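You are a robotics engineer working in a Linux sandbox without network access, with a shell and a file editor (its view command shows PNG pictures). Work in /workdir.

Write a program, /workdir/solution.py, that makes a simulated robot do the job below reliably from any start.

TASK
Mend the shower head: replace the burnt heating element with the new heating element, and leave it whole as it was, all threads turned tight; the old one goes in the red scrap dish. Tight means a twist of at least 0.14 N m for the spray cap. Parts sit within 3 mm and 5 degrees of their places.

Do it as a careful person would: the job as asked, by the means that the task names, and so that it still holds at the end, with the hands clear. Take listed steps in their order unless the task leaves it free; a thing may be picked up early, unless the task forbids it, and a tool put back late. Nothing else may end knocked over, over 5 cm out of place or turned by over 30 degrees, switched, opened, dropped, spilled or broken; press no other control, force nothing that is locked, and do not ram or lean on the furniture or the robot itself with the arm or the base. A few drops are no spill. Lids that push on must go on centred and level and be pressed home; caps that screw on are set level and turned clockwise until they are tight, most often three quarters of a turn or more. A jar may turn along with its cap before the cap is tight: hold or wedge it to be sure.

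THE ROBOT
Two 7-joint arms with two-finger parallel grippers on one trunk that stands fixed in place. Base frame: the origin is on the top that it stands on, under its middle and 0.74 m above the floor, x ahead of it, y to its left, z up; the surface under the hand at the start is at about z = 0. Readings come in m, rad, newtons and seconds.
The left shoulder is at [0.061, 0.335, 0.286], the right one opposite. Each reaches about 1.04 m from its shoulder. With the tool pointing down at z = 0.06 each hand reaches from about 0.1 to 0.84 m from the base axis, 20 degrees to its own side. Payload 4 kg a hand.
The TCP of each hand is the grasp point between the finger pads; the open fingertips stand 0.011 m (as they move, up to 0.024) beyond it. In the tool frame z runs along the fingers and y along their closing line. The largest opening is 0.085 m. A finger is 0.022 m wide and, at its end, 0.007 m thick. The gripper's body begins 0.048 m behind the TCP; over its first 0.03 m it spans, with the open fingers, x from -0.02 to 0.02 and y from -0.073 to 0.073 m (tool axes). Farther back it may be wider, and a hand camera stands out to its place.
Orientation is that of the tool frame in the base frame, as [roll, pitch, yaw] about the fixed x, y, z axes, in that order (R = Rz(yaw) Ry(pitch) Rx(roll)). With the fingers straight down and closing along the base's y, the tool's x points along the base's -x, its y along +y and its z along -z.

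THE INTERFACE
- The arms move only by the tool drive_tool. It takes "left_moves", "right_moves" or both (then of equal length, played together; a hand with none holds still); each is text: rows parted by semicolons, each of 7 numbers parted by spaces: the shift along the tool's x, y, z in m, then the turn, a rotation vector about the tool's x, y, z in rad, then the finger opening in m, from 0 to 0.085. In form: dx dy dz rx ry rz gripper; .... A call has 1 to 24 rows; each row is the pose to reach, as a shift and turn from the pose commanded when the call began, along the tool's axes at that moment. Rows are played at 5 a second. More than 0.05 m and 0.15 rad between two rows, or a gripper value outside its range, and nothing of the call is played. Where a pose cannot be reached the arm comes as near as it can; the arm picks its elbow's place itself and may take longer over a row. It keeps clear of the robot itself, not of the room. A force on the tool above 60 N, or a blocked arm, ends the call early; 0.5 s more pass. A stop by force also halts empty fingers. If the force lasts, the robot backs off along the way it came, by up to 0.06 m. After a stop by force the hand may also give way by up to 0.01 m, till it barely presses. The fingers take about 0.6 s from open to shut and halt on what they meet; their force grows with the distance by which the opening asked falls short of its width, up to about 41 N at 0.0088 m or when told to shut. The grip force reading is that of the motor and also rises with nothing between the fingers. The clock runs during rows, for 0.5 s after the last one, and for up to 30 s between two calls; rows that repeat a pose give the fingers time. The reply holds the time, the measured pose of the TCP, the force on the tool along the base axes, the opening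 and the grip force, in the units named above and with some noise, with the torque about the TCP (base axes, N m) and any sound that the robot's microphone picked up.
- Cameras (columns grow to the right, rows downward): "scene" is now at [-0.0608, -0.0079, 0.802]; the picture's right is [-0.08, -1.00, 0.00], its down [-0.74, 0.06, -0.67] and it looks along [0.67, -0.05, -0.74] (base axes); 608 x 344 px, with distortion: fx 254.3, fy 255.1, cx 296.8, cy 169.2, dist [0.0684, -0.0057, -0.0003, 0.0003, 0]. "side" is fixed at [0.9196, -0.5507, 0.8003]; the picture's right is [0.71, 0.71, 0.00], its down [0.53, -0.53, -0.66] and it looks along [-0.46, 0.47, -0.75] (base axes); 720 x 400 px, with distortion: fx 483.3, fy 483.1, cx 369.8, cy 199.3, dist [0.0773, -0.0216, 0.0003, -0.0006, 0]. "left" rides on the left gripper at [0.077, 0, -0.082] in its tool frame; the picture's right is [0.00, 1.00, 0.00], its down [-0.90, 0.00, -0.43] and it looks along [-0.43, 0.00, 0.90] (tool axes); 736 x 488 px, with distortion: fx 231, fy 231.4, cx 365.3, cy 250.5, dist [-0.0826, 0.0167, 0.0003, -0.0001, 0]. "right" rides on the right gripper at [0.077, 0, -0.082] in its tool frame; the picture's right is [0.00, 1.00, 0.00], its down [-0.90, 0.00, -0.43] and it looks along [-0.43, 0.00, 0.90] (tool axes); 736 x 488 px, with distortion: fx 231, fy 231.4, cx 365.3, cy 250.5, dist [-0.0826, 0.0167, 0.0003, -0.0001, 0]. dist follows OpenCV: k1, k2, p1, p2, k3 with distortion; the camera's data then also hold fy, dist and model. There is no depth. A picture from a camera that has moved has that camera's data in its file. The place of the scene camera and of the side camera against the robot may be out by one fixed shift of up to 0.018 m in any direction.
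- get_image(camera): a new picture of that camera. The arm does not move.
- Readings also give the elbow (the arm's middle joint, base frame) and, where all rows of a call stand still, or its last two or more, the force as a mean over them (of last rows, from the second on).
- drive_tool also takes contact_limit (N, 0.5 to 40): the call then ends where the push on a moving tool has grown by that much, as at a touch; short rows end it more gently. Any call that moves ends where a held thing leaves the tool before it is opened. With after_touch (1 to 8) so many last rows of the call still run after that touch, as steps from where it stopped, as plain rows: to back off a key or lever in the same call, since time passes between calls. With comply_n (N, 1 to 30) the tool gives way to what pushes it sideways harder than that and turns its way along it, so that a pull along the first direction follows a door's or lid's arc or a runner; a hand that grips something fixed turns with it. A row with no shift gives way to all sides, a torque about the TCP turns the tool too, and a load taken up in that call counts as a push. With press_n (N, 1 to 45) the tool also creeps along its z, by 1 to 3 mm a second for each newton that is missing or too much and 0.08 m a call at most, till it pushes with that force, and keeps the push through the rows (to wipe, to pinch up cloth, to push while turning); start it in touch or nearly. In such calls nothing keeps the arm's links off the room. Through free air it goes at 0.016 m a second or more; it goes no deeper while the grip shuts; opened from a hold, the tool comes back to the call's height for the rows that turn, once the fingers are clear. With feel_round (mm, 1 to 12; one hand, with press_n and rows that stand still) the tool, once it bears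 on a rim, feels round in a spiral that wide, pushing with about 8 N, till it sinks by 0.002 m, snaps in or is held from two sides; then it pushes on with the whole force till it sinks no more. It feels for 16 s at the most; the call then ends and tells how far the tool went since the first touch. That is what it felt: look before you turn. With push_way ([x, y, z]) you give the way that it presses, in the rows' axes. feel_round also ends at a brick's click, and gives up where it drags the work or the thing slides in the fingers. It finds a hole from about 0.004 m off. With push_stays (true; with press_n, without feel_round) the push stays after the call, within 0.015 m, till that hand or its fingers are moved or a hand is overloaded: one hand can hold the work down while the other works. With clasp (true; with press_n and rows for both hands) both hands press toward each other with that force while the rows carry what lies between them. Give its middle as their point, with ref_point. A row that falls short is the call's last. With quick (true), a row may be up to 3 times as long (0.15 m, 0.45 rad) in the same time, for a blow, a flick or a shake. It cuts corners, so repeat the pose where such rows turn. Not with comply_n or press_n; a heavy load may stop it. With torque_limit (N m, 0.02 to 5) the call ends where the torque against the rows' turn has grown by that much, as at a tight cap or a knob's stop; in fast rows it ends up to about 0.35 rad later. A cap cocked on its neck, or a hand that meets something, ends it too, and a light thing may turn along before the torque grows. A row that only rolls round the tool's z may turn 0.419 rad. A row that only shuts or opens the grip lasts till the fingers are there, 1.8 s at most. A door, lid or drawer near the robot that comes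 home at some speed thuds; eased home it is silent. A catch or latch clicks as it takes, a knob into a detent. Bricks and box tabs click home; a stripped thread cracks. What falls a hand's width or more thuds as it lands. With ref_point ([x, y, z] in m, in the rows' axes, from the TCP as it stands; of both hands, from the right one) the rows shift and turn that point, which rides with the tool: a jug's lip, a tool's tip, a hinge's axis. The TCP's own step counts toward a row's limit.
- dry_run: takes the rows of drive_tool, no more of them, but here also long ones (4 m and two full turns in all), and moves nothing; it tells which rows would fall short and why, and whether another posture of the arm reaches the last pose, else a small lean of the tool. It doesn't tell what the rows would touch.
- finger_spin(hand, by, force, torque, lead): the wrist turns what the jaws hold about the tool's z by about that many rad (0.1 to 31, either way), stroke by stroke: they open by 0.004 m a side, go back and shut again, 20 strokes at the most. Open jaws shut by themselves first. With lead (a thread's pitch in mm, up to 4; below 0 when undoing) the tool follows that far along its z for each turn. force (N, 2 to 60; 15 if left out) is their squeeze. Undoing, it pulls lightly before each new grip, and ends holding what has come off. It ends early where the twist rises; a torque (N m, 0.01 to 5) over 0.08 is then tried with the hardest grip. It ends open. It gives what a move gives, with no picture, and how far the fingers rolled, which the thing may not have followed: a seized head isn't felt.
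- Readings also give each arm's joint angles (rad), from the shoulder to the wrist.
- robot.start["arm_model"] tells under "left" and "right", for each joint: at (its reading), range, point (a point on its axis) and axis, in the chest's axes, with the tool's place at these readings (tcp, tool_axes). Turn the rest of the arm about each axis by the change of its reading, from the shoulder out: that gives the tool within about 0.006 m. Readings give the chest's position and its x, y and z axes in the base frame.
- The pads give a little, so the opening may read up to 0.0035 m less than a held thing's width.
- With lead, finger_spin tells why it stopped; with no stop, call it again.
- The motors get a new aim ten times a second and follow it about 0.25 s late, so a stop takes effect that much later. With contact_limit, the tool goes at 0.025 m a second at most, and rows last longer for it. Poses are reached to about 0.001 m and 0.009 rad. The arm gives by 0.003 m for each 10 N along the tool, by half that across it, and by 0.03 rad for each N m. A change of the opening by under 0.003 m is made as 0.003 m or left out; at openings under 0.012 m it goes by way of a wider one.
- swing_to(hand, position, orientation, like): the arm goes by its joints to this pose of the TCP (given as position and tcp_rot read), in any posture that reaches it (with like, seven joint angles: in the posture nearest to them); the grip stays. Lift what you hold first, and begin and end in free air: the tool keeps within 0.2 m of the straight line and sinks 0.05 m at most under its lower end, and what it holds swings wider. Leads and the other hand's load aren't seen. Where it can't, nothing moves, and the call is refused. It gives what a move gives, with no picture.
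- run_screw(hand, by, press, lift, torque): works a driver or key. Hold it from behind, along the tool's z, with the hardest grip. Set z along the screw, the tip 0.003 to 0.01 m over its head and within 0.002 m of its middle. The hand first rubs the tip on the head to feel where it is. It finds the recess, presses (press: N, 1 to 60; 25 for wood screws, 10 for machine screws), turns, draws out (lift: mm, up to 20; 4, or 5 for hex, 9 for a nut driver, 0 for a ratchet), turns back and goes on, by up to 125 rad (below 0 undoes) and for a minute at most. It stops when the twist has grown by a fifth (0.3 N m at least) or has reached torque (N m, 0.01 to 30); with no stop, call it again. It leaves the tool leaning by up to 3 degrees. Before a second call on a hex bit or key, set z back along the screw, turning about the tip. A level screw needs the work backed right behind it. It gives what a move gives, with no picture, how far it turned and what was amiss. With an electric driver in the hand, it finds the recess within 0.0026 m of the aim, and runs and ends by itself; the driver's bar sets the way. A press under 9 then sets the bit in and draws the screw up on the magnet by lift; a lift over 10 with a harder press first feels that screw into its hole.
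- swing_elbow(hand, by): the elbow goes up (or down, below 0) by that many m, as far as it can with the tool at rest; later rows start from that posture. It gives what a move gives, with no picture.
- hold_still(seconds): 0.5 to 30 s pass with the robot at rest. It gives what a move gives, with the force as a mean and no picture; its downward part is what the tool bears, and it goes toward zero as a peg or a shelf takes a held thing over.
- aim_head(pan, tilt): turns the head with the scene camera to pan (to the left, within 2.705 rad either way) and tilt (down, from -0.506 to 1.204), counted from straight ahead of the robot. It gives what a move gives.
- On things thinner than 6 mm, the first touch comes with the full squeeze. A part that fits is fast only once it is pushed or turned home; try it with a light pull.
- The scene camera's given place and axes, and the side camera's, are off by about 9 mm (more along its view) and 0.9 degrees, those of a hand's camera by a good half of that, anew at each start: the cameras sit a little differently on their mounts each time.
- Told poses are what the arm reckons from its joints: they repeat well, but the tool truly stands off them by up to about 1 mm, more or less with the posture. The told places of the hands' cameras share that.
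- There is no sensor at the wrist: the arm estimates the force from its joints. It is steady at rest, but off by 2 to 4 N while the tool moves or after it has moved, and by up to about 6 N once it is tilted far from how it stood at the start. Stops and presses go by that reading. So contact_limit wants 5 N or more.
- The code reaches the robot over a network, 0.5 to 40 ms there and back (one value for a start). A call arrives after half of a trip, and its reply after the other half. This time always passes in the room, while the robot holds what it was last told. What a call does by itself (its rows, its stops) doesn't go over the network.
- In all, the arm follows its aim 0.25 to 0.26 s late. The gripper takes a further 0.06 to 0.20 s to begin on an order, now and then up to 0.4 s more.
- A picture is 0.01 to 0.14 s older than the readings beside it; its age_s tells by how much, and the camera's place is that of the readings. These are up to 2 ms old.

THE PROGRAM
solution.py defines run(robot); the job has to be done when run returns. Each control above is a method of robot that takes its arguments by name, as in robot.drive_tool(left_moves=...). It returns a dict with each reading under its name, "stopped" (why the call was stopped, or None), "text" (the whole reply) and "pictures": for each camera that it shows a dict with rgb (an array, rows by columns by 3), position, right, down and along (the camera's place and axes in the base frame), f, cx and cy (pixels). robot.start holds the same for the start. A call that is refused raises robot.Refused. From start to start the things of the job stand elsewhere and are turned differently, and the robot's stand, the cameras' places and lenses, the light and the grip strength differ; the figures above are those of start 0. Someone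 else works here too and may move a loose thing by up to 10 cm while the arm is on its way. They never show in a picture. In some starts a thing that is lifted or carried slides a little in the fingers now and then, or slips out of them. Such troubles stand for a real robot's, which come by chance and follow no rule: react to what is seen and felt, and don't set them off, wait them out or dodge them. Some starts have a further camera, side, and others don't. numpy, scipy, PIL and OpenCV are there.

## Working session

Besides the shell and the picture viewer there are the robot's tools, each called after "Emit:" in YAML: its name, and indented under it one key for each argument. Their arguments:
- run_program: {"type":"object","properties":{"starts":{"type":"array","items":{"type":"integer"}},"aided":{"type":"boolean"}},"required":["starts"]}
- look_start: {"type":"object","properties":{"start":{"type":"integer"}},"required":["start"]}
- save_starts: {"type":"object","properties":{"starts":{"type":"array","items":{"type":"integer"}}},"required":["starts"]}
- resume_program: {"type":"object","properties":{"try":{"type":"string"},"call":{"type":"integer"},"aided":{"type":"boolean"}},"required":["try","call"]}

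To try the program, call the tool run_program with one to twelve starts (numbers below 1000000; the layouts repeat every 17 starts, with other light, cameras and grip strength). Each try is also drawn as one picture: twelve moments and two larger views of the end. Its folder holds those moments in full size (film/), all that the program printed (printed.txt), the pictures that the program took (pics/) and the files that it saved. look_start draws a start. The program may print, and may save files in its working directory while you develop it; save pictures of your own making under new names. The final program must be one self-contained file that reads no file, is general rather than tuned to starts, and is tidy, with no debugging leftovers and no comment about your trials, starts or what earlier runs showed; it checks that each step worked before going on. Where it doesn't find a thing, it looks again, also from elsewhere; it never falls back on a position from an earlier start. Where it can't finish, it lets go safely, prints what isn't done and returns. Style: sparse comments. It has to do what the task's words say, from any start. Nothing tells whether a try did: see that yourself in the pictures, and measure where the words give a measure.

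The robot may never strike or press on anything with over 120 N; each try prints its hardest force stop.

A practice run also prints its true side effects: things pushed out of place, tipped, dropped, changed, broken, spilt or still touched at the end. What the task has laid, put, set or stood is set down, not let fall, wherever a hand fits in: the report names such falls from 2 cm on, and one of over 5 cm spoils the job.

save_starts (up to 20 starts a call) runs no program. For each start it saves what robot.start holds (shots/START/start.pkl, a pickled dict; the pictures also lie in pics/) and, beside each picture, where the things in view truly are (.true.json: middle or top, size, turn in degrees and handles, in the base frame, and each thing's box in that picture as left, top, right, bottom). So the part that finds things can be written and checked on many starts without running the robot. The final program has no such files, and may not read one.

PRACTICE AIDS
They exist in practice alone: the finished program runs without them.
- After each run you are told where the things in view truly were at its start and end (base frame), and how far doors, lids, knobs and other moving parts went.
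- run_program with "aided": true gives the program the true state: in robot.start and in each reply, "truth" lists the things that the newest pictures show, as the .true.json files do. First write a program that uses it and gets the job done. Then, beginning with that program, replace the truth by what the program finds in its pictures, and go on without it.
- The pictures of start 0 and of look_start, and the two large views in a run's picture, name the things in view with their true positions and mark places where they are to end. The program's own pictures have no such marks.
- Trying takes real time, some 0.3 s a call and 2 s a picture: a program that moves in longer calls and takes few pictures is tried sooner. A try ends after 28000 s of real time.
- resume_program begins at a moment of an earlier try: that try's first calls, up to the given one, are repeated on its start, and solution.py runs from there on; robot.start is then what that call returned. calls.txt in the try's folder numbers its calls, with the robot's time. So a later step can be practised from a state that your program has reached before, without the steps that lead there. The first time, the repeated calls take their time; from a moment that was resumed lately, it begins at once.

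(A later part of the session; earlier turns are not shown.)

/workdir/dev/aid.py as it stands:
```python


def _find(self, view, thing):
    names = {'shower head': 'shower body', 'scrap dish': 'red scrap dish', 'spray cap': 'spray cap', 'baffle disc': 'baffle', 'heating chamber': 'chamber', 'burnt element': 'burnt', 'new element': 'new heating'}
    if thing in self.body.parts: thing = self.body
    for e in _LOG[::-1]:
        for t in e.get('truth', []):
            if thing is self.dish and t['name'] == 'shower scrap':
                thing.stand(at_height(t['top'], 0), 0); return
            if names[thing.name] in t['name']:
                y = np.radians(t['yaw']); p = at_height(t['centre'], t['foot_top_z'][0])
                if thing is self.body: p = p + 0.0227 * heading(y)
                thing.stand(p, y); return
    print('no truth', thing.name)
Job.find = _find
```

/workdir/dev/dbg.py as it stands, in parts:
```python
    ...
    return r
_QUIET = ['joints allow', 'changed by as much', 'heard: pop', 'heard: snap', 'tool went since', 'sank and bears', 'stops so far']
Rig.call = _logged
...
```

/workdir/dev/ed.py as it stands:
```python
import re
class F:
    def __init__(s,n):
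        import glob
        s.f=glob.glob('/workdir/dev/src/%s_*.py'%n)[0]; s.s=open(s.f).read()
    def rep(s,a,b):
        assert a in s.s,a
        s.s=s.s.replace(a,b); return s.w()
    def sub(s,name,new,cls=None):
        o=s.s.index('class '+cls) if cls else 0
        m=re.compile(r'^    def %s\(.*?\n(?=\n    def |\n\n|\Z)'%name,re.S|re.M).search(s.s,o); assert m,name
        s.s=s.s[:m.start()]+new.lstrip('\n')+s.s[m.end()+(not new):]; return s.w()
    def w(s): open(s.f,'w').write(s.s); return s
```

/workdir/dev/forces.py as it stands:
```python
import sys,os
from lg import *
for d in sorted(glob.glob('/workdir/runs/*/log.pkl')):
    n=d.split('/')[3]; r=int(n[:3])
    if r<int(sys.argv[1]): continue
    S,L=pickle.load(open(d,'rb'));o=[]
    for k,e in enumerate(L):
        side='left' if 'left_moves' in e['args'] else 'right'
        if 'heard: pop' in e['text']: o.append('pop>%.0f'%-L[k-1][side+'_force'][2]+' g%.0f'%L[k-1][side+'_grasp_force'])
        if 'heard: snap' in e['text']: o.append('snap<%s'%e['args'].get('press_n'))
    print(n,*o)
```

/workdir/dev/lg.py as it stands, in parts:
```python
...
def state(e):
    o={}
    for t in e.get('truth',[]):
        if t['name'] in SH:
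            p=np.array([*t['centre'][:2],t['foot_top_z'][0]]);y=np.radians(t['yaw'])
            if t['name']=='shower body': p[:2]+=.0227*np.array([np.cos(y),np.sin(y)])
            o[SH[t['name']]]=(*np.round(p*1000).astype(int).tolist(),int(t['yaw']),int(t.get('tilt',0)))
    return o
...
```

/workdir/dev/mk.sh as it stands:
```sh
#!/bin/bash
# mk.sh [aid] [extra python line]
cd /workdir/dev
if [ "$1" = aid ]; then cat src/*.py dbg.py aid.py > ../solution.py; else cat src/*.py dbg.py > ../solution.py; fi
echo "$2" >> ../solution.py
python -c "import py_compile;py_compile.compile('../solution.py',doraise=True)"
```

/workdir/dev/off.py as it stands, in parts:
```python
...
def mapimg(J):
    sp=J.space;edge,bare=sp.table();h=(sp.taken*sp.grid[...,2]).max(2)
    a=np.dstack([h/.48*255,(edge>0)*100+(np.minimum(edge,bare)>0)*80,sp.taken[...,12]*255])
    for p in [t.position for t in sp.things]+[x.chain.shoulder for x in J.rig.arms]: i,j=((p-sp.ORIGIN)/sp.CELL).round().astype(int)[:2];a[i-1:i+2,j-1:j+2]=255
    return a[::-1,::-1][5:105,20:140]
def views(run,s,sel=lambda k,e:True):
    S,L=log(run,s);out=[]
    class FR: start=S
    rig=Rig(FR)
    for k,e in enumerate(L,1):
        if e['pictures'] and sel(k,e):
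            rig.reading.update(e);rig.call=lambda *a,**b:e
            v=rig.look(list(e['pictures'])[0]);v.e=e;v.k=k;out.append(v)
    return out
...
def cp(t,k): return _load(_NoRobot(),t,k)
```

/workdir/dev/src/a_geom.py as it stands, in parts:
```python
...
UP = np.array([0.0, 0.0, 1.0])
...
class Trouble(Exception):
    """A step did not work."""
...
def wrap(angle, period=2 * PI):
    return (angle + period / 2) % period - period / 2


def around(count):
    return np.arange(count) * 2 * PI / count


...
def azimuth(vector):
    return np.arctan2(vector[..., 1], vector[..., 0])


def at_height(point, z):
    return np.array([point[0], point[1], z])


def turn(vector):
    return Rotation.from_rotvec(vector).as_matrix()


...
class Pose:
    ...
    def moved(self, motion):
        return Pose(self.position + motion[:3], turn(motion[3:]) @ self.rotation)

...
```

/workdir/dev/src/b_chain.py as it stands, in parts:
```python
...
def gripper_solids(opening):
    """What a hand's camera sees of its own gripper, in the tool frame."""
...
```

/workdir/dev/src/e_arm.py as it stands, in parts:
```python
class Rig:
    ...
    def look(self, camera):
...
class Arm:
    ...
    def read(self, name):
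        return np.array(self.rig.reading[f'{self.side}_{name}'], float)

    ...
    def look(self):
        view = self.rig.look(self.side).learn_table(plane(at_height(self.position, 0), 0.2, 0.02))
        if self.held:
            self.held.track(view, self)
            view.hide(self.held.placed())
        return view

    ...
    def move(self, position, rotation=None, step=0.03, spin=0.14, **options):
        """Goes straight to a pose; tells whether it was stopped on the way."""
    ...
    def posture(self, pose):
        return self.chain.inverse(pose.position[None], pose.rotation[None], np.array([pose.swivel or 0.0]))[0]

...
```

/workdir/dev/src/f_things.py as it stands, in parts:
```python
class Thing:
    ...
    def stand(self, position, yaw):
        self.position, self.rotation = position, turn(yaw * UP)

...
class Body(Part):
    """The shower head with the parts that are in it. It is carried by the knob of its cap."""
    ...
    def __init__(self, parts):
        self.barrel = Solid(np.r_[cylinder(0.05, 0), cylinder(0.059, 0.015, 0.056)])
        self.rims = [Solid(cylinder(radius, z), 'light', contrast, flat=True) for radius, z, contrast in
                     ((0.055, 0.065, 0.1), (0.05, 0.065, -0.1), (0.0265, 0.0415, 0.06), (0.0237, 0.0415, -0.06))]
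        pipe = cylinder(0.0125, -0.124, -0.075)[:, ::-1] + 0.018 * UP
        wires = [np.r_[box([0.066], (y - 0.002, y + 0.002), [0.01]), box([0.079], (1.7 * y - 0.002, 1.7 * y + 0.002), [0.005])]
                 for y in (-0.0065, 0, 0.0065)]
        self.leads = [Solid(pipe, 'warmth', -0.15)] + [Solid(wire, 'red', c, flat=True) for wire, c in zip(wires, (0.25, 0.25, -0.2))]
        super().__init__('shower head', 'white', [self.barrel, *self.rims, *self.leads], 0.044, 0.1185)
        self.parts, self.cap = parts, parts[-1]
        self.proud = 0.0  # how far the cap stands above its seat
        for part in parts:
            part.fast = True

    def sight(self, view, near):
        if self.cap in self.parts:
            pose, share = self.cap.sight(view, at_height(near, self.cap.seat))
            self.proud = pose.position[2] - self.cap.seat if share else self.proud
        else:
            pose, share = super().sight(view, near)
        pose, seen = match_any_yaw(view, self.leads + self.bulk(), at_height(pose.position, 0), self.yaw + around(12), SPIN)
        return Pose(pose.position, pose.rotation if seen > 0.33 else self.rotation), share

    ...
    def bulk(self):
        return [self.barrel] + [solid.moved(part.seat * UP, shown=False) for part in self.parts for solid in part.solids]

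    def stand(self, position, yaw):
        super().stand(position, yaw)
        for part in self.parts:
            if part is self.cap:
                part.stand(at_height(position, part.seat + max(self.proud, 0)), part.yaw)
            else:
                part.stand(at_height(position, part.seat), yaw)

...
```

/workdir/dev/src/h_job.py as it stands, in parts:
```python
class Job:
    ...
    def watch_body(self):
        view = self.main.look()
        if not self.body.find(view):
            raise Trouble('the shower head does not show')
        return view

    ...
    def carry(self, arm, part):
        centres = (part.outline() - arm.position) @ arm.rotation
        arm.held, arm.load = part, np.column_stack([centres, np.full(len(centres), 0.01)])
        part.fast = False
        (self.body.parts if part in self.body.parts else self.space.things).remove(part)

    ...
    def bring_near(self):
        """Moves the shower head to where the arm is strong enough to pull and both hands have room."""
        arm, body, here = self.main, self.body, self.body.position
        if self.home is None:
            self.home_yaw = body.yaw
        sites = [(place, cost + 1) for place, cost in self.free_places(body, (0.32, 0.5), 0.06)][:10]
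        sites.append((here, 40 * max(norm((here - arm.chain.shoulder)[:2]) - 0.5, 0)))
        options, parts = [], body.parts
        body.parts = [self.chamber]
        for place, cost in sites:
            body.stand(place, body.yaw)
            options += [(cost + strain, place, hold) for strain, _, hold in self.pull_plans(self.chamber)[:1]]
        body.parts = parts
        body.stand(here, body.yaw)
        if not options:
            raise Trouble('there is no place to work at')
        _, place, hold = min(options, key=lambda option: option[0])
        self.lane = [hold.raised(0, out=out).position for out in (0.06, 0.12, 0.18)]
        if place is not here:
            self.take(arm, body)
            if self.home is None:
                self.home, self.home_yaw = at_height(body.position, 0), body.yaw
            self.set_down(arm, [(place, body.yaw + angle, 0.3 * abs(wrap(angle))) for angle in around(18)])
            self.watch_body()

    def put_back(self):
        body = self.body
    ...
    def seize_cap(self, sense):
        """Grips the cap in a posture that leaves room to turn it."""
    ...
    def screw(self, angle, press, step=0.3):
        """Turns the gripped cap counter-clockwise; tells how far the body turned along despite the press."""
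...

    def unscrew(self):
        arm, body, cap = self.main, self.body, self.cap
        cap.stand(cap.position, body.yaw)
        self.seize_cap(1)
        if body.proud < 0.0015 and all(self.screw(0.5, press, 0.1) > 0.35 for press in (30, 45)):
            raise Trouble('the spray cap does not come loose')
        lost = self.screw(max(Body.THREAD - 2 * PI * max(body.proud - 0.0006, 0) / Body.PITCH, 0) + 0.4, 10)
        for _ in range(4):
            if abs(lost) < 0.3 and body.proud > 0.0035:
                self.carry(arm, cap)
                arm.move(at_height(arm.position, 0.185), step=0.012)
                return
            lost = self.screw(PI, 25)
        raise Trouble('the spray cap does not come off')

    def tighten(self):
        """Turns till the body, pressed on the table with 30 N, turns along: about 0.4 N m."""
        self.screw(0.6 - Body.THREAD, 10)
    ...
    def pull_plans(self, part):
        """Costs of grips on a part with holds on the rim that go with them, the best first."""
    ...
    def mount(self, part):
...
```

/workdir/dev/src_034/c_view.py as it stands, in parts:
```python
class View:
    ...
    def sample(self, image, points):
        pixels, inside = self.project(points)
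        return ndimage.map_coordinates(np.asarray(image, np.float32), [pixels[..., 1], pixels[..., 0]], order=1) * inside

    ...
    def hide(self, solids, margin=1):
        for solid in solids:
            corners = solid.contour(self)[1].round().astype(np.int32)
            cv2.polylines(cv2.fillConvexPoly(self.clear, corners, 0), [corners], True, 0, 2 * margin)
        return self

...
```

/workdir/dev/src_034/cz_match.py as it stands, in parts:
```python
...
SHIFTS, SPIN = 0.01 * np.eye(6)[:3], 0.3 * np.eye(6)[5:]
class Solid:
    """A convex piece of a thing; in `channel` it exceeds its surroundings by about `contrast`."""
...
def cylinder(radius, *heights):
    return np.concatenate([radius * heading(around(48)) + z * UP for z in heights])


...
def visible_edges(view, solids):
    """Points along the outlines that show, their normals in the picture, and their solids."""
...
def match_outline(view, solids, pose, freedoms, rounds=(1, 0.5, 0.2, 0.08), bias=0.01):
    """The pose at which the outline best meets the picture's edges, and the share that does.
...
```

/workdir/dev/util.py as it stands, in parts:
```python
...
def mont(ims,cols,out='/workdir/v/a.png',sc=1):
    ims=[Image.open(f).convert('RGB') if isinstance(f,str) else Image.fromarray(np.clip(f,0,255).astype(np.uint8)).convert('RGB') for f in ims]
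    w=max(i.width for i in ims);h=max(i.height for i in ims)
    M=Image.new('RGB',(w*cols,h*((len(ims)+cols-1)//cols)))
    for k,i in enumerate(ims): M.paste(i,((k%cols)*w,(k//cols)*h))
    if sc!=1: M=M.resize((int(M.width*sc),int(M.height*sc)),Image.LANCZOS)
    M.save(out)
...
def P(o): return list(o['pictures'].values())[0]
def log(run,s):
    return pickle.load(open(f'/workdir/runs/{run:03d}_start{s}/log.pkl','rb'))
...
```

```bash
cd /workdir/dev; cat > t26.py <<'EOF'
from util import *
S,L=log(34,110)
mont([P(L[k-1])['rgb'] for k in (386,396,411,422)],2,sc=0.8)
EOF
python t26.py; python lg.py 34 111 55 65 | cut -c1-150;python lg.py 34 111 91 102 | cut -c1-150
```

```text
55 109 settle/move/order r 686.8 -209.9 117.9 y30 w61.9 F1,-0,2   
56 110 settle/move/order r 687.3 -208.8 118.5 y30 w61.9 F1,-0,-1   
57 111 close_on/grip/order r 687.8 -208.7 120.9 y30 w44.1 F3,1,3   C(685,-209,56,1,0)
58 112 take/move/order r 687.0 -209.6 153.6 y30 w44.1 F2,0,-4   B(685,-210,33,1,0) C(685,-210,89,1,0)
59 115 go/swing/order r 556.4 -269.1 156.2 y50 w44.1 F3,-0,-4   B(553,-270,36,20,1) C(554,-270,92,20,1)
60 115 set_down/look/look r 556.4 -269.1 156.2 y50 w44.1 F3,-0,-4   
61 116 lower/move/order r 555.6 -269.2 133.0 y50 w44.1 F1,-1,-3   B(553,-271,12,21,1) C(553,-270,69,21,1)
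62 118 touch_down/move/order r 555.6 -269.3 120.1 y50 w44.1 F0,-1,-2  STOP B(553,-270,0,21,1) C(553,-270,56,21,1)
63 120 release/grip/order r 555.5 -269.4 119.9 y50 w61.9 F1,-0,-1   B(553,-270,0,21,0) C(553,-270,56,21,0)
64 121 release/move/order r 554.8 -269.3 165.1 y50 w61.5 F1,1,1   
65 121 watch_body/look/look r 554.8 -269.3 165.1 y50 w61.5 F1,1,1   
91 156 approach/look/look r 554.8 -270.5 153.5 y-75 w61.9 F0,1,-1   
92 158 unscrew/twist/order r 555.3 -269.8 153.1 y-167 w61.9 F2,-1,0   
93 158 watch_body/look/look r 555.3 -269.8 153.1 y-167 w61.9 F2,-1,0   
94 159 close_on/move/order r 554.1 -270.3 153.0 y-167 w61.9 F2,1,0   
95 161 close_on/move/order r 554.8 -269.1 118.6 y-167 w61.9 F0,1,2   
96 162 settle/move/order r 554.9 -269.0 118.8 y-167 w61.9 F0,2,1   
97 162 settle/move/order r 554.9 -269.0 118.9 y-167 w61.9 F0,2,1   
98 163 settle/move/order r 555.0 -269.4 118.0 y-167 w61.9 F-0,-0,1   
99 164 settle/move/order r 555.1 -269.2 118.7 y-167 w61.9 F0,1,1   
100 166 close_on/grip/order r 555.2 -269.2 118.8 y-167 w43.7 F-0,1,2   B(553,-271,0,21,0) C(553,-271,56,21,0)
101 168 screw/twist/order r 557.0 -270.0 118.8 y-133 w43.7 F-5,0,30 T-0.07  B(555,-271,0,23,0) C(555,-271,56,55,0)
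102 168 watch_body/look/look r 557.0 -270.0 118.8 y-133 w43.7 F-5,0,30   
```

View /workdir/v/a.png

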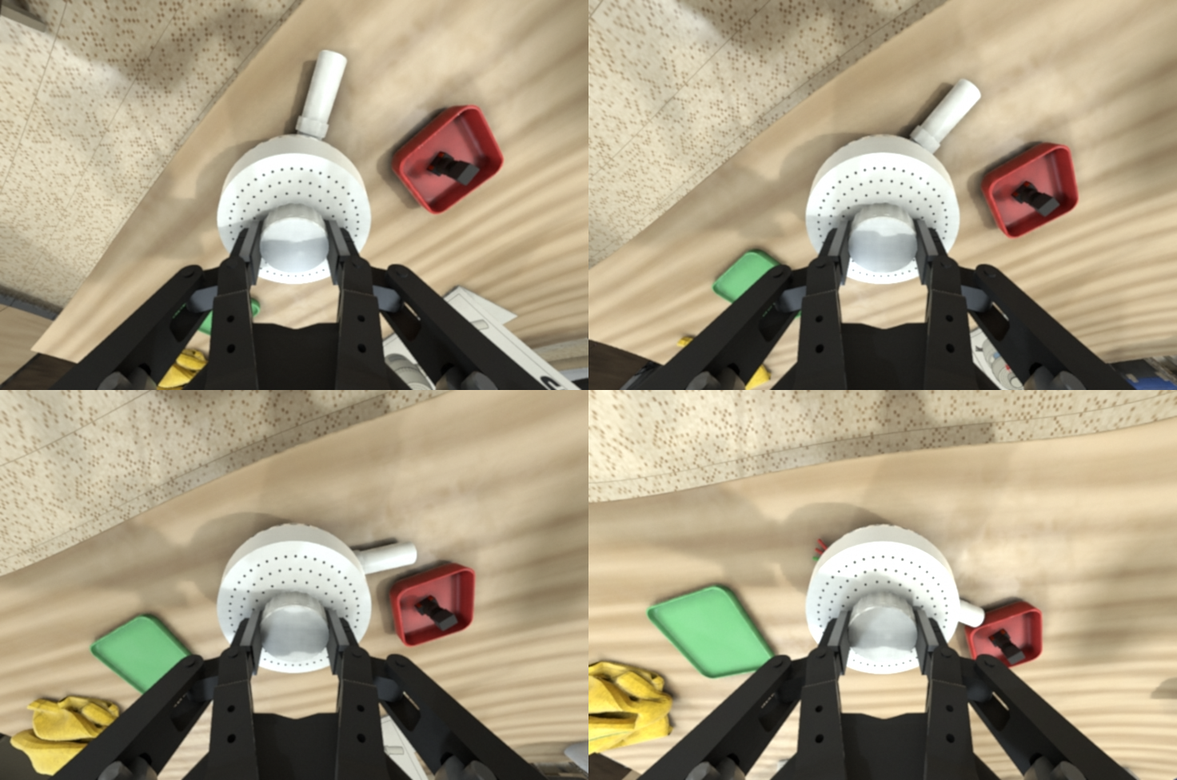

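```bash
cd /workdir/dev; cat ../runs/034_start110/steps.txt; cat > t26.py <<'EOF'
from off import *
from lg import state
J=cp('034_start110',13);B=J.body
for v in views(34,110,lambda k,e:k in(386,396,411,422)):
    side=list(v.e['pictures'])[0]
    m=v.e['mounts'][side=='right']; v.mount(m); v.clear[:]=1
    J.rig.reading.update(v.e);a=J.main
    v.hide([s.moved(a.position,a.rotation) for s in gripper_solids(a.width)])
    t=state(v.e)['B'];p=np.array([t[0],t[1],0])/1000
    print(v.k,t,[(round(np.degrees(azimuth(q.rotation[:,0])),1),round(s,2)) for q,s in [match_outline(v,B.leads+B.bulk(),Pose(p,turn(UP*np.radians(t[3]+d))),SPIN) for d in (0,5,11,-15)]])
    E=visible_edges(v,[s.moved(p,turn(UP*np.radians(t[3]))) for s in B.leads+B.bulk()]);print([len(e[0]) for e in E])
    pp=p+turn(UP*np.radians(t[3]))@[-.1,0,.03];print(v.sample(v.warmth,np.array([pp,pp+turn(UP*np.radians(t[3]))@[0,.03,0],pp+turn(UP*np.radians(t[3]))@[0,-.03,0]])))
EOF
python t26.py
```

```text
[(0, 0), (1, 8), (2, 33), (3, 46), (4, 65), (5, 86), (6, 124), (7, 143), (8, 187), (9, 228), (10, 255), (11, 299), (12, 325), (13, 428), (14, 449)]386 (567, -283, 0, 32, 0) [(np.float64(32.3), np.float32(0.39)), (np.float64(32.4), np.float32(0.39)), (np.float64(32.4), np.float32(0.4)), (np.float64(32.4), np.float32(0.39))]
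[90, 0, 0, 0]
[0.0001 0.2741 0.3575]
396 (571, -283, 0, 21, 0) [(np.float64(21.6), np.float32(0.37)), (np.float64(21.5), np.float32(0.37)), (np.float64(21.6), np.float32(0.36)), (np.float64(21.5), np.float32(0.37))]
[90, 0, 0, 0]
[0.0015 0.2176 0.3008]
411 (576, -282, 0, -4, 0) [(np.float64(-4.2), np.float32(0.29)), (np.float64(-4.2), np.float32(0.29)), (np.float64(-4.1), np.float32(0.29)), (np.float64(-4.1), np.float32(0.29))]
[79, 0, 0, 0]
[-0.0043  0.7911  0.2463]
422 (580, -281, 0, -29, 0) [(np.float64(-29.6), np.float32(0.37)), (np.float64(-29.5), np.float32(0.38)), (np.float64(-29.5), np.float32(0.36)), (np.float64(-29.4), np.float32(0.38))]
[39, 18, 12, 9]
[-0.0009  0.0058  0.2635]
```

```bash
cd /workdir/dev; python - <<'EOF'
s=open('off.py').read()
s=s.replace("            v=rig.look(","            for a,m in zip(rig.arms,e['mounts']): a.mount=m\n            v=rig.look(")
open('off.py','w').write(s)
EOF
cat > t26.py <<'EOF'
from off import *
from lg import state
J=cp('034_start110',13);B=J.body
V=[]
for s in (106,110,112,113,114,116,118):
    N={n[0]:n for n in pickle.load(open(f'/workdir/runs/034_start{s}/notes.pkl','rb')) if n[1]=='sight' and n[2]=='shower head'}
    for v in views(34,s,lambda k,e:k in N and k>46 and ('unscrew' in e['who'] or 'tighten' in e['who'] or 'put_back' in e['who'])):
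        v.p=N[v.k][3];v.y=np.radians(state(v.e)['B'][3]);v.e=None;del v.rgb;V.append(v)
def score(r,z,a,b,c=-.15):
    out=[]
    for v in V:
        S=[Solid(cylinder(r,a,b)[:,::-1]+z*UP,'warmth',c)]+B.bulk()
        if sum(len(e[0]) for e in visible_edges(v,[s.moved(v.p,turn(UP*v.y)) for s in S]))>40:
            out.append(match_outline(v,S,Pose(v.p,turn(UP*v.y)),SPIN/5,rounds=(.5,))[1])
    return len(out),np.mean(out).round(3),np.min(out).round(3)
print(len(V))
for r in (.0095,.0105,.011,.0115,.0125):
    print(r,[score(r,z,-.124,-.075)[1:] for z in (.014,.016,.018,.02,.023)])
EOF
python t26.py | sed 's/np.float[0-9]*//g'
```

```text
60
0.0095 [((0.177), (0.072)), ((0.184), (0.083)), ((0.205), (0.119)), ((0.228), (0.158)), ((0.265), (0.185))]
0.0105 [((0.198), (0.113)), ((0.211), (0.164)), ((0.228), (0.167)), ((0.259), (0.172)), ((0.277), (0.21))]
0.011 [((0.21), (0.16)), ((0.22), (0.166)), ((0.238), (0.171)), ((0.281), (0.179)), ((0.277), (0.186))]
0.0115 [((0.219), (0.175)), ((0.231), (0.174)), ((0.264), (0.174)), ((0.326), (0.188)), ((0.311), (0.188))]
0.0125 [((0.367), (0.255)), ((0.4), (0.262)), ((0.453), (0.308)), ((0.445), (0.31)), ((0.362), (0.234))]
```

```bash
cd /workdir/dev; python - <<'EOF'
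s=open('t26.py').read()
s=s[:s.index('for r in (.0095')]+'''
for r in (.013,.0135,.014,.0145,.015):
    print(r,[score(r,z,-.124,-.075)[1:] for z in (.016,.018,.02,.022)])
print([score(.014,.019,a,-.075)[1:] for a in (-.120,-.122,-.124,-.125,-.126,-.128)])
print([score(.014,.019,-.125,a)[1:] for a in (-.085,-.075,-.065,-.05,-.03)])
'''
open('t26.py','w').write(s)
EOF
python t26.py | sed 's/np.float[0-9]*//g;s/[()]//g'
```

```text
60
0.013 [0.379, 0.279, 0.396, 0.299, 0.35, 0.257, 0.29, 0.193]
0.0135 [0.292, 0.216, 0.31, 0.217, 0.276, 0.173, 0.229, 0.14]
0.014 [0.274, 0.2, 0.287, 0.208, 0.253, 0.165, 0.213, 0.143]
0.0145 [0.276, 0.195, 0.274, 0.199, 0.239, 0.157, 0.202, 0.082]
0.015 [0.275, 0.199, 0.256, 0.179, 0.224, 0.125, 0.192, 0.062]
[0.218, 0.171, 0.249, 0.176, 0.273, 0.191, 0.237, 0.156, 0.212, 0.153, 0.202, 0.149]
[0.226, 0.157, 0.237, 0.156, 0.245, 0.162, 0.257, 0.187, 0.253, 0.181]
```

```bash
cd /workdir/dev; python - <<'EOF'
s=open('t26.py').read()
s=s[:s.index('def score')]+'''
def mk(r,z,a,b,r2,b2,c=-.15): return [Solid(cylinder(r,a,-.03)[:,::-1]+z*UP,'warmth',c),Solid(cylinder(r2,b,b2)[:,::-1]+z*UP,'warmth',c)]
def score(*a):
    out=[]
    for v in V:
        S=mk(*a)+B.bulk()
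        if sum(len(e[0]) for e in visible_edges(v,[s.moved(v.p,turn(UP*v.y)) for s in S]))>40:
            out.append(match_outline(v,S,Pose(v.p,turn(UP*v.y)),SPIN/5,rounds=(.5,))[1])
    return np.mean(out).round(3),np.min(out).round(3)
for r2 in (.0125,.014,.0155):
    print(r2,[score(.0125,.019,-.124,b,r2,b+.01) for b in (-.082,-.078,-.074,-.07)])
print([score(r,z,-.124,-.078,.0145,-.068) for r in (.012,.0123) for z in (.018,.019,.02)])
print([score(.0123,.019,-.124,-.078,.0145,-.068,c) for c in (-.1,-.07)])
'''
open('t26.py','w').write(s)
EOF
python t26.py | sed 's/np.float[0-9]*//g;s/[()]//g'
```

```text
0.0125 [0.421, 0.299, 0.453, 0.317, 0.472, 0.321, 0.475, 0.314]
0.014 [0.375, 0.266, 0.412, 0.294, 0.446, 0.315, 0.452, 0.308]
0.0155 [0.336, 0.233, 0.383, 0.258, 0.43, 0.299, 0.459, 0.306]
[0.325, 0.199, 0.355, 0.213, 0.367, 0.235, 0.38, 0.253, 0.399, 0.266, 0.396, 0.256]
[0.506, 0.373, 0.563, 0.42]
```

```bash
cd /workdir/dev; cat > t27.py <<'EOF'
from off import *
from lg import state
R=[]
for r,s in [(34,s) for s in (106,110,111,112,113,114,116,118)]+[(33,s) for s in (102,103,104,107,108,109)]:
    J=cp(f'{r:03d}_start{s}',3);B=J.body
    N={n[0]:n for n in pickle.load(open(f'/workdir/runs/{r:03d}_start{s}/notes.pkl','rb')) if n[1]=='sight' and n[2]=='shower head'}
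    for v in views(r,s,lambda k,e:k in N and k>46 and ('unscrew' in e['who'] or 'tighten' in e['who'] or 'put_back' in e['who'])):
        p=N[v.k][3];y=np.radians(state(v.e)['B'][3]);row=[]
        for c,rr in ((-.15,.0125),(-.1,.0127)):
            L=[Solid(cylinder(rr,-.124,-.06)[:,::-1]+.019*UP,'warmth',c)]+B.leads[1:]
            M=[match_outline(v,L+B.bulk(),Pose(p,turn(UP*(y+a+.1))),SPIN) for a in around(12)]
            e=np.array([abs(wrap(azimuth(q.rotation[:,0])-y)) for q,_ in M]);sh=np.array([m[1] for m in M])
            row+=[sh[e<.04].max(initial=0),sh[e>.04].max(initial=0)]
        R.append(row)
R=np.array(R);print(len(R));print(np.percentile(R,[0,3,10,25,50,75,90,97,100],axis=0).T.round(2))
print(R[(R[:,2]<R[:,3]+.1)].round(2))
EOF
python t27.py
```

```text
116
[[0.32 0.33 0.35 0.39 0.45 0.5  0.55 0.58 0.62]
 [0.   0.   0.01 0.01 0.03 0.06 0.1  0.12 0.16]
 [0.33 0.43 0.45 0.47 0.53 0.57 0.62 0.66 0.69]
 [0.01 0.01 0.01 0.01 0.04 0.07 0.1  0.12 0.16]]
[]
```

```bash
cd /workdir/dev; cat > x.py <<'EOF'
from ed import F
f=F('f')
f.rep("cylinder(0.0125, -0.124, -0.075)[:, ::-1] + 0.018 * UP","cylinder(0.0127, -0.124, -0.06)[:, ::-1] + 0.019 * UP")
f.rep("Solid(pipe, 'warmth', -0.15)","Solid(pipe, 'warmth', -0.1)").rep("seen > 0.33","seen > 0.24")
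f.rep("        self.proud = 0.0  # how far the cap stands above its seat\n","        self.shut, self.proud = self.cap.seat, 0.0  # the height seen for the shut cap, and how much higher it is now\n")
f.rep("pose.position[2] - self.cap.seat if share","pose.position[2] - self.shut if share")
h=F('h')
h.rep("""for angle in around(18)])
            self.watch_body()
""","""for angle in around(18)])
            self.watch_body()
        body.shut += body.proud
""")
h.sub('unscrew','''
    def unscrew(self):
        arm, body, cap = self.main, self.body, self.cap
        cap.stand(cap.position, body.yaw)
        self.seize_cap(1)
        shut = body.proud < 0.0015
        if shut and all(self.screw(0.6, press, 0.1) > 0.4 for press in (30, 45)):
            raise Trouble('the spray cap does not come loose')
        free = shut and self.screw(Body.THREAD + 0.3, 10) < 0.3 and body.proud > 0.0035
        for _ in range(17):
            # At the thread's end the cap drags the body along.
            free = free or self.screw(0.6, 25) > 0.25
        if body.proud < 0.003:
            raise Trouble('the spray cap does not come off')
        self.carry(arm, cap)
        arm.move(at_height(arm.position, 0.185), step=0.012)
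''')
EOF
python x.py; sed -i "s/'stops so far'\]/'stops so far']/" dbg.py; ./mk.sh x ""
```

```text
(no output)
```

Emit:
run_program:
  starts: [111,115,119,120,121,122]
  aided: true

```text
start 111: the program ran to its end; ended at 590 s after 276 calls; force stops 0; side effects: none; picture: runs/035_start111/film.png
truly, at the start (base frame, m): shower body middle [0.663, -0.21, 0.033], turned 1.0 degrees; new heating element middle [0.879, -0.189, 0.026], turned -7.0 degrees; spray cap middle [0.685, -0.21, 0.084], turned 1.0 degrees; shower scrap top [0.427, -0.2, 0.004], turned 3.0 degrees; shower leaflet middle [0.661, 0.126, 0.133], turned -10.0 degrees; red scrap dish middle [0.427, -0.2, 0.013], turned 3.0 degrees
truly, at the end (base frame, m): shower body middle [0.535, -0.279, 0.033], turned 32.0 degrees; baffle disc middle [0.388, -0.062, 0.008], turned 34.0 degrees; new heating element middle [0.702, -0.209, 0.022], turned -66.0 degrees; heating chamber middle [0.554, -0.267, 0.065], turned 32.0 degrees; spray cap middle [0.612, -0.105, 0.028], turned -110.0 degrees; shower scrap top [0.427, -0.2, 0.004], turned 3.0 degrees
   > 162 hold_down/bear_down/order stopped in row 4 (left hand): the arm was blocked (hand on something outside); the commanded pose is now the measured one
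  T@162 remove/pull/hold_down/bear_down
Trouble: the left hand slid off.
   > 189 hold_down/bear_down/order stopped in row 4 (left hand): the arm was blocked (hand on something outside); the commanded pose is now the measured one
  T@189 remove/pull/hold_down/bear_down
Trouble: the left hand slid off.
   > 216 hold_down/bear_down/order stopped in row 4 (left hand): the arm was blocked (hand on something outside); the commanded pose is now the measured one
  T@216 remove/pull/hold_down/bear_down
Trouble: the left hand slid off.
   > 241 hold_down/bear_down/order stopped in row 4 (left hand): the arm was blocked (hand on something outside); the commanded pose is now the measured one
  T@241 remove/pull/hold_down/bear_down
Trouble: the left hand slid off.
   > 267 hold_down/bear_down/order stopped in row 4 (left hand): the arm was blocked (hand on something outside); the commanded pose is now the measured one
  T@267 remove/pull/hold_down/bear_down
Trouble: the left hand slid off.
Stopped because the left hand slid off. Not done: take out the heating chamber; take out the burnt element; put in the new element; put in the heating chamber; put in the baffle disc; put in the spray cap; put the shower head back; clear the hands
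cpu 78

start 115: the program ran to its end; ended at 586 s after 382 calls; force stops 0; side effects: none; picture: runs/035_start115/film.png
truly, at the start (base frame, m): shower body middle [0.497, 0.022, 0.033], turned -4.0 degrees; new heating element middle [0.751, 0.151, 0.026], turned 65.0 degrees; spray cap middle [0.52, 0.02, 0.084], turned -4.0 degrees; shower scrap top [0.363, -0.109, 0.004], turned 33.0 degrees; shower leaflet middle [0.313, 0.304, 0.133], turned 39.0 degrees; red scrap dish middle [0.363, -0.109, 0.013], turned 33.0 degrees
truly, at the end (base frame, m): shower body middle [0.498, 0.023, 0.033], turned -4.0 degrees; new heating element middle [0.521, 0.021, 0.058], turned 176.0 degrees; spray cap middle [0.521, 0.021, 0.084], turned -7.0 degrees; burnt heating element middle [0.365, -0.11, 0.026], turned -22.0 degrees; shower scrap top [0.363, -0.11, 0.004], turned 33.0 degrees; guava middle [-0.018, 0.811, 0.395], turned -45.0 degrees
truly, parts that move: syrup box flap turns from 0 (shut) to 150 (open) degrees: 4 at the start, 4 to 4 on the way, 4 at the end
The new element is in, the shower head is shut tight and the burnt element is in the dish.
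cpu 26

start 119: the program ran to its end; ended at 581 s after 273 calls; force stops 0; side effects: none; picture: runs/035_start119/film.png
truly, at the start (base frame, m): shower body middle [0.615, -0.154, 0.033], turned 38.0 degrees; new heating element middle [0.841, -0.154, 0.026], turned 24.0 degrees; spray cap middle [0.633, -0.14, 0.084], turned 38.0 degrees; shower scrap top [0.431, -0.183, 0.004], turned 6.0 degrees; shower leaflet middle [0.665, 0.152, 0.133], turned -10.0 degrees; red scrap dish middle [0.431, -0.183, 0.013], turned 6.0 degrees
truly, at the end (base frame, m): shower body middle [0.542, -0.32, 0.033], turned 47.0 degrees; baffle disc middle [0.375, -0.06, 0.008], turned 50.0 degrees; new heating element middle [0.706, -0.24, 0.022], turned 25.0 degrees; heating chamber middle [0.558, -0.303, 0.065], turned 47.0 degrees; spray cap middle [0.585, -0.12, 0.028], turned -95.0 degrees; shower scrap top [0.431, -0.183, 0.004], turned 6.0 degrees
   > 160 hold_down/bear_down/order stopped in row 4 (left hand): the arm was blocked (hand on something outside); the commanded pose is now the measured one
  T@160 remove/pull/hold_down/bear_down
Trouble: the left hand slid off.
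   > 187 hold_down/bear_down/order stopped in row 4 (left hand): the arm was blocked (hand on something outside); the commanded pose is now the measured one
  T@187 remove/pull/hold_down/bear_down
Trouble: the left hand slid off.
   > 213 hold_down/bear_down/order stopped in row 4 (left hand): the arm was blocked (hand on something outside); the commanded pose is now the measured one
  T@213 remove/pull/hold_down/bear_down
Trouble: the left hand slid off.
   > 238 hold_down/bear_down/order stopped in row 4 (left hand): the arm was blocked (hand on something outside); the commanded pose is now the measured one
  T@238 remove/pull/hold_down/bear_down
Trouble: the left hand slid off.
   > 263 hold_down/bear_down/order stopped in row 4 (left hand): the arm was blocked (hand on something outside); the commanded pose is now the measured one
  T@263 remove/pull/hold_down/bear_down
Trouble: the left hand slid off.
Stopped because the left hand slid off. Not done: take out the heating chamber; take out the burnt element; put in the new element; put in the heating chamber; put in the baffle disc; put in the spray cap; put the shower head back; clear the hands
cpu 81

start 120: the program ran to its end; ended at 596 s after 343 calls; force stops 0; side effects: none; picture: runs/035_start120/film.png
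truly, at the start (base frame, m): shower body middle [0.237, 0.089, 0.033], turned 75.0 degrees; new heating element middle [0.234, 0.324, 0.026], turned 68.0 degrees; spray cap middle [0.243, 0.111, 0.084], turned 75.0 degrees; shower scrap top [0.169, -0.114, 0.004], turned 90.0 degrees; small green tray middle [0.234, 0.324, 0.006], turned 68.0 degrees; red scrap dish middle [0.169, -0.114, 0.013], turned 90.0 degrees
truly, at the end (base frame, m): shower body middle [0.236, 0.093, 0.033], turned 74.0 degrees; new heating element middle [0.242, 0.115, 0.058], turned 74.0 degrees; spray cap middle [0.242, 0.115, 0.084], turned 70.0 degrees; burnt heating element middle [0.167, -0.113, 0.026], turned 135.0 degrees; shower scrap top [0.169, -0.114, 0.004], turned 90.0 degrees
The new element is in, the shower head is shut tight and the burnt element is in the dish.
cpu 52

start 121: the program ran to its end; ended at 464 s after 202 calls; force stops 0; side effects: none; picture: runs/035_start121/film.png
truly, at the start (base frame, m): shower body middle [0.577, -0.024, 0.033], turned 31.0 degrees; new heating element middle [0.673, 0.204, 0.026], turned 10.0 degrees; spray cap middle [0.596, -0.012, 0.084], turned 31.0 degrees; shower scrap top [0.363, -0.089, 0.004], turned 55.0 degrees; shower leaflet middle [0.308, 0.275, 0.133], turned 32.0 degrees; small green tray middle [0.673, 0.204, 0.006], turned 10.0 degrees; red scrap dish middle [0.363, -0.089, 0.013], turned 55.0 degrees
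truly, at the end (base frame, m): shower body middle [0.342, 0.047, 0.033], turned 37.0 degrees; baffle disc middle [0.345, -0.24, 0.008], turned 37.0 degrees; new heating element middle [0.51, 0.091, 0.022], turned 9.0 degrees; heating chamber middle [0.36, 0.061, 0.065], turned 37.0 degrees; spray cap middle [0.51, -0.03, 0.028], turned -163.0 degrees; shower scrap top [0.363, -0.089, 0.004], turned 55.0 degrees
truly, parts that move: syrup box flap turns from 0 (shut) to 150 (open) degrees: 4 at the start, 4 to 4 on the way, 4 at the end
   > 107 release/move/order right hand out of reach, approached as far as the arm can: row 3 (row 3: joint 6 at its end (1 is at the shoulder); short by 0.013 m and 0.0
  T@165 remove/pull/hold_down/go/route
Trouble: the left arm finds no free way.
  T@173 remove/pull/hold_down/go/route
Trouble: the left arm finds no free way.
  T@181 remove/pull/hold_down/go/route
Trouble: the left arm finds no free way.
  T@189 remove/pull/hold_down/go/route
Trouble: the left arm finds no free way.
  T@197 remove/pull/hold_down/go/route
Trouble: the left arm finds no free way.
Stopped because the left arm finds no free way. Not done: take out the heating chamber; take out the burnt element; put in the new element; put in the heating chamber; put in the baffle disc; put in the spray cap; put the shower head back; clear the hands
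cpu 124

start 122: the program ran to its end; ended at 666 s after 291 calls; force stops 0; side effects: none; picture: runs/035_start122/film.png
truly, at the start (base frame, m): shower body middle [0.534, -0.041, 0.033], turned 24.0 degrees; new heating element middle [0.663, 0.177, 0.026], turned 49.0 degrees; spray cap middle [0.555, -0.032, 0.084], turned 24.0 degrees; shower scrap top [0.375, -0.134, 0.004], turned 45.0 degrees; shower leaflet middle [0.319, 0.283, 0.133], turned 39.0 degrees; small green tray middle [0.663, 0.177, 0.006], turned 49.0 degrees; red scrap dish middle [0.375, -0.134, 0.013], turned 45.0 degrees
truly, at the end (base frame, m): shower body middle [0.384, 0.018, 0.033], turned 33.0 degrees; baffle disc middle [0.496, 0.166, 0.008], turned 33.0 degrees; new heating element middle [0.555, 0.03, 0.022], turned 48.0 degrees; heating chamber middle [0.182, -0.014, 0.029], turned 33.0 degrees; spray cap middle [0.525, -0.075, 0.028], turned -171.0 degrees; burnt heating element middle [0.403, 0.03, 0.058], turned 33.0 degrees; shower scrap top [0.375, -0.134, 0.004], turned 45.0 degrees
truly, parts that move: syrup box flap turns from 0 (shut) to 150 (open) degrees: 4 at the start, 4 to 4 on the way, 4 at the end
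   > 103 release/move/order right hand out of reach, approached as far as the arm can: row 3 (row 3: joint 6 at its end (1 is at the shoulder); short by 0.013 m and 0.0
  T@164 remove/pull/hold_down/go/route
Trouble: the left arm finds no free way.
  T@172 remove/pull/hold_down/go/route
Trouble: the left arm finds no free way.
REFUSED swing_to swing_to was refused (it found no way there; nothing moved)
  T@217 remove/pull/rest/go/route
Trouble: the left arm finds no free way.
  T@253 remove/pull/hold_down/go/route
Trouble: the left arm finds no free way.
  T@261 remove/pull/hold_down/go/route
Trouble: the left arm finds no free way.
  T@269 remove/pull/hold_down/go/route
Trouble: the left arm finds no free way.
  T@277 remove/pull/hold_down/go/route
Trouble: the left arm finds no free way.
  T@285 remove/pull/hold_down/go/route
Trouble: the left arm finds no free way.
Stopped because the left arm finds no free way. Not done: take out the burnt element; put in the new element; put in the heating chamber; put in the baffle disc; put in the spray cap; put the shower head back; clear the hands
cpu 218
```

```bash
cd /workdir/dev; python lg.py 35 111 155 163 | cut -c1-150;python lg.py 35 119 153 161 | cut -c1-150; python lg.py 35 115 0 9999 bear_down | cut -c1-120|head -7; python lg.py 35 120 0 9999 bear_down | cut -c1-120|head -7; python - <<'EOF'
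from util import *
from scipy.spatial.transform import Rotation
S,L=log(35,111)
for k in range(156,163):
    e=L[k-1];R=Rotation.from_euler('xyz',e['left_tcp_rot']).as_matrix()
    print(k,R[:,2].round(3),R[:,1].round(3),e['left_joint angles'],e['left_wrist_torque'])
EOF
```

```text
155 281 touch_down/move/order l 526.5 -259.7 78.8 y-15 w85.3 F-0,-2,-0  STOP 
156 283 hold_down/bear_down/order l 526.9 -260.2 78.6 y-15 w85.3 F-2,0,7 T0.24  
157 284 hold_down/bear_down/order l 526.9 -260.2 78.5 y-15 w85.7 F-3,1,12 T0.22  
158 285 hold_down/bear_down/order l 526.8 -260.2 78.4 y-15 w85.7 F-4,2,18 T0.20  
159 287 hold_down/bear_down/order l 526.7 -260.2 78.3 y-15 w85.7 F-3,-0,23 T0.24  
160 288 hold_down/bear_down/order l 526.4 -260.3 78.1 y-15 w85.7 F-5,3,32 T0.20  
161 289 hold_down/bear_down/order l 526.3 -260.3 78.0 y-15 w85.7 F-5,3,40 T0.17  
162 291 hold_down/bear_down/order l 525.5 -260.3 78.5 y-15 w85.3 F-0,-2,-1 T0.35 STOP H(554,-267,36,34,0)
163 292 withdraw/grip/order r 557.2 -267.4 129.6 y-15 w62.4 F1,1,1   H(555,-267,36,34,0)
153 279 hold_down/move/order l 527.6 -283.2 87.5 y-30 w85.3 F-2,1,1   
154 281 touch_down/move/order l 527.4 -283.0 79.2 y-30 w85.3 F-2,-0,1  STOP 
155 283 hold_down/bear_down/order l 527.3 -283.0 79.1 y-30 w85.3 F-3,2,6 T0.26  
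156 284 hold_down/bear_down/order l 527.5 -283.4 78.9 y-30 w85.7 F-4,3,12 T0.29  B(556,-299,0,50,0) H(555,-299,36,50,0)
157 285 hold_down/bear_down/order l 527.7 -283.5 78.8 y-30 w85.7 F-6,4,18 T0.36  B(556,-300,0,50,0)
158 287 hold_down/bear_down/order l 527.6 -283.5 78.7 y-30 w85.7 F-7,5,24 T0.38  
159 288 hold_down/bear_down/order l 527.6 -283.5 78.7 y-30 w85.7 F-8,7,32 T0.35  
160 290 hold_down/bear_down/order l 526.8 -283.0 78.9 y-30 w85.3 F-3,1,1 T0.34 STOP B(555,-299,0,50,0)
161 291 withdraw/grip/order r 555.6 -298.6 130.7 y-30 w62.8 F0,1,-0   
132 236 hold_down/bear_down/order r 496.4 23.0 80.0 y-75 w85.1 F1,-5,6 T-0.06  
133 237 hold_down/bear_down/order r 496.3 22.9 79.8 y-75 w85.6 F0,-7,13 T-0.03  
134 239 hold_down/bear_down/order r 496.3 22.8 79.6 y-75 w85.6 F0,-6,18 T-0.05  
135 240 hold_down/bear_down/order r 496.4 22.7 79.7 y-74 w85.6 F-1,-8,25 T-0.04  H(488,54,36,12,0)
136 241 hold_down/bear_down/order r 496.3 22.6 79.5 y-74 w85.6 F-0,-8,33 T-0.02  
137 243 hold_down/bear_down/order r 496.3 22.5 79.4 y-74 w85.6 F-1,-8,40 T-0.02  
138 244 hold_down/bear_down/order r 496.3 22.5 79.4 y-74 w85.6 F-1,-8,40 T-0.01  
117 246 hold_down/bear_down/order l 272.0 111.8 79.9 y-0 w85.1 F-1,2,7 T0.10  
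118 248 hold_down/bear_down/order l 271.9 111.7 79.8 y-0 w85.5 F-1,2,12 T0.09  
119 249 hold_down/bear_down/order l 271.9 111.8 79.6 y-0 w85.5 F-1,2,19 T0.11  
120 250 hold_down/bear_down/order l 271.9 111.9 79.6 y-0 w85.5 F-1,1,24 T0.13  
121 252 hold_down/bear_down/order l 271.9 112.0 79.4 y-0 w85.5 F-1,1,32 T0.16  
122 253 hold_down/bear_down/order l 271.9 112.0 79.3 y-0 w85.5 F-3,2,41 T0.20  
123 254 hold_down/bear_down/order l 271.9 112.0 79.3 y-0 w85.5 F-3,2,41 T0.18  
156 [ 0.886 -0.234 -0.4  ] [-0.256 -0.967 -0.001] [1.215, 1.129, 0.002, 1.431, 1.861, 0.895, -2.531] [0.07, -0.05, 0.24]
157 [ 0.889 -0.233 -0.394] [-0.254 -0.967 -0.001] [1.216, 1.133, 0.003, 1.433, 1.866, 0.901, -2.538] [0.15, -0.1, 0.22]
158 [ 0.891 -0.235 -0.387] [-0.256 -0.967 -0.001] [1.218, 1.136, 0.005, 1.433, 1.873, 0.908, -2.548] [0.27, -0.16, 0.2]
159 [ 0.895 -0.237 -0.379] [-0.256 -0.967  0.   ] [1.222, 1.14, 0.007, 1.435, 1.878, 0.915, -2.559] [0.36, -0.24, 0.24]
160 [ 0.898 -0.235 -0.372] [-0.254 -0.967 -0.001] [1.225, 1.147, 0.009, 1.435, 1.885, 0.925, -2.567] [0.45, -0.29, 0.2]
161 [ 0.901 -0.239 -0.361] [-0.257 -0.967  0.   ] [1.229, 1.152, 0.012, 1.435, 1.892, 0.934, -2.58] [0.62, -0.38, 0.17]
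162 [ 0.903 -0.238 -0.358] [-0.256 -0.967 -0.001] [1.23, 1.152, 0.012, 1.436, 1.895, 0.939, -2.581] [0.02, -0.25, 0.35]
```

```bash
cd /workdir/dev; python forces.py 28 | cut -c1-110 | sed 's/ g[0-9]*//g'; cat > t28.py <<'EOF'
from off import *
import time
ims=[]
for t in ('035_start121','035_start122'):
    J=cp(t,7);ims.append(cv2.resize(mapimg(J).astype(np.uint8),None,fx=4,fy=4,interpolation=0))
    P_=J.pull_plans(J.chamber);H=J.helper
    for c,p,h in P_[:3]: print(round(c,2),p.cost.round(2),np.degrees(azimuth(p.rotation[:,0])).round(),p.swivel,'hold',h.cost.round(2),h.rotation[:,2],h.swivel,H.posture(h))
    print(H.joints,len(H.ledge))
S,L=log(35,121);ims+=[P(e)['rgb'] for e in L if e['pictures'] and 'scene' in e['pictures']][2:3]
ims.append(cv2.resize(np.array(Image.open('/workdir/runs/035_start121/film.png').convert('RGB')),None,fx=.35,fy=.35)[-400:])
mont(ims,2)
EOF
python t28.py
```

```text
028_start1 pop>23 pop>7 snap<25 snap<35
028_start16 pop>16
028_start3
028_start4 pop>15 pop>5 snap<25 snap<25
028_start5
028_start6 pop>18 pop>6
028_start7 pop>14 pop>8 snap<15 snap<15
028_start8 pop>14 pop>6 snap<25 snap<25
030_start49 pop>24 pop>9 snap<12 snap<30
030_start5 pop>22 pop>6 snap<22 snap<38
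031_start16
031_start3
032_start16 pop>14 pop>6 snap<22 snap<22
032_start3 pop>19 pop>3 snap<22 snap<30
033_start102 pop>15 pop>4 snap<22 snap<22
033_start103 pop>21 pop>5 snap<22 snap<30
033_start104 pop>25 pop>6 snap<22 snap<38
033_start106 pop>22 pop>5
033_start107 pop>18 pop>2 snap<22 snap<30
033_start108 pop>23 pop>6 snap<22 snap<30
033_start109 pop>13 pop>7 snap<22 snap<22
033_start110 pop>22 pop>7
034_start106 pop>23 pop>7 snap<22 snap<30
034_start110 pop>19 pop>7 snap<12 snap<30
034_start111 pop>20 pop>4 snap<22
034_start112 pop>16 pop>1 snap<22 snap<30
034_start113 pop>15 pop>7 snap<22 snap<22
034_start114 pop>20 pop>6 snap<22 snap<30
034_start115
034_start116 pop>16 pop>4 snap<22 snap<22
034_start117 pop>15 pop>4 snap<12 snap<30
034_start118 pop>24 pop>6 snap<22 snap<30
035_start111
035_start115 pop>14 pop>6 snap<22 snap<22
035_start119
035_start120 pop>11 pop>6 snap<22 snap<22
035_start121
035_start122 pop>22
1.22 0.34 45.0 0.0 hold 0.88 [ 0.5539  0.5539 -0.6216] 0.0 [1.3346 0.8887 0.     1.7686 0.7981 1.2027 0.4397]
1.24 0.35 30.0 0.0 hold 0.9 [ 0.6784  0.3917 -0.6216] 0.0 [1.4046 0.8265 0.     1.991  1.0131 1.0448 0.3522]
1.26 0.28 -165.0 0.0 hold 0.98 [-0.7566 -0.2027 -0.6216] 0.0 [ 0.3387  1.0652  0.      1.2663 -0.4589  1.6103 -0.422 ]
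[-1.126 -0.035  0.077  0.96   0.     1.913  0.002] 167
1.15 0.32 45.0 0.0 hold 0.83 [ 0.6454  0.6454 -0.4085] 0.0 [ 1.3402  1.1011  0.      1.5038  0.8951  1.4654 -2.6895]
1.2 0.32 30.0 0.0 hold 0.88 [ 0.6784  0.3917 -0.6216] 0.0 [1.3218 0.8623 0.     1.8561 1.0337 1.0706 0.4671]
1.23 0.33 15.0 0.0 hold 0.9 [ 0.7566  0.2027 -0.6216] 0.0 [1.3484 0.8033 0.     2.0936 1.344  0.9327 0.3059]
[-1.045 -0.033  0.143  0.958  0.01   1.918 -0.007] 309
```

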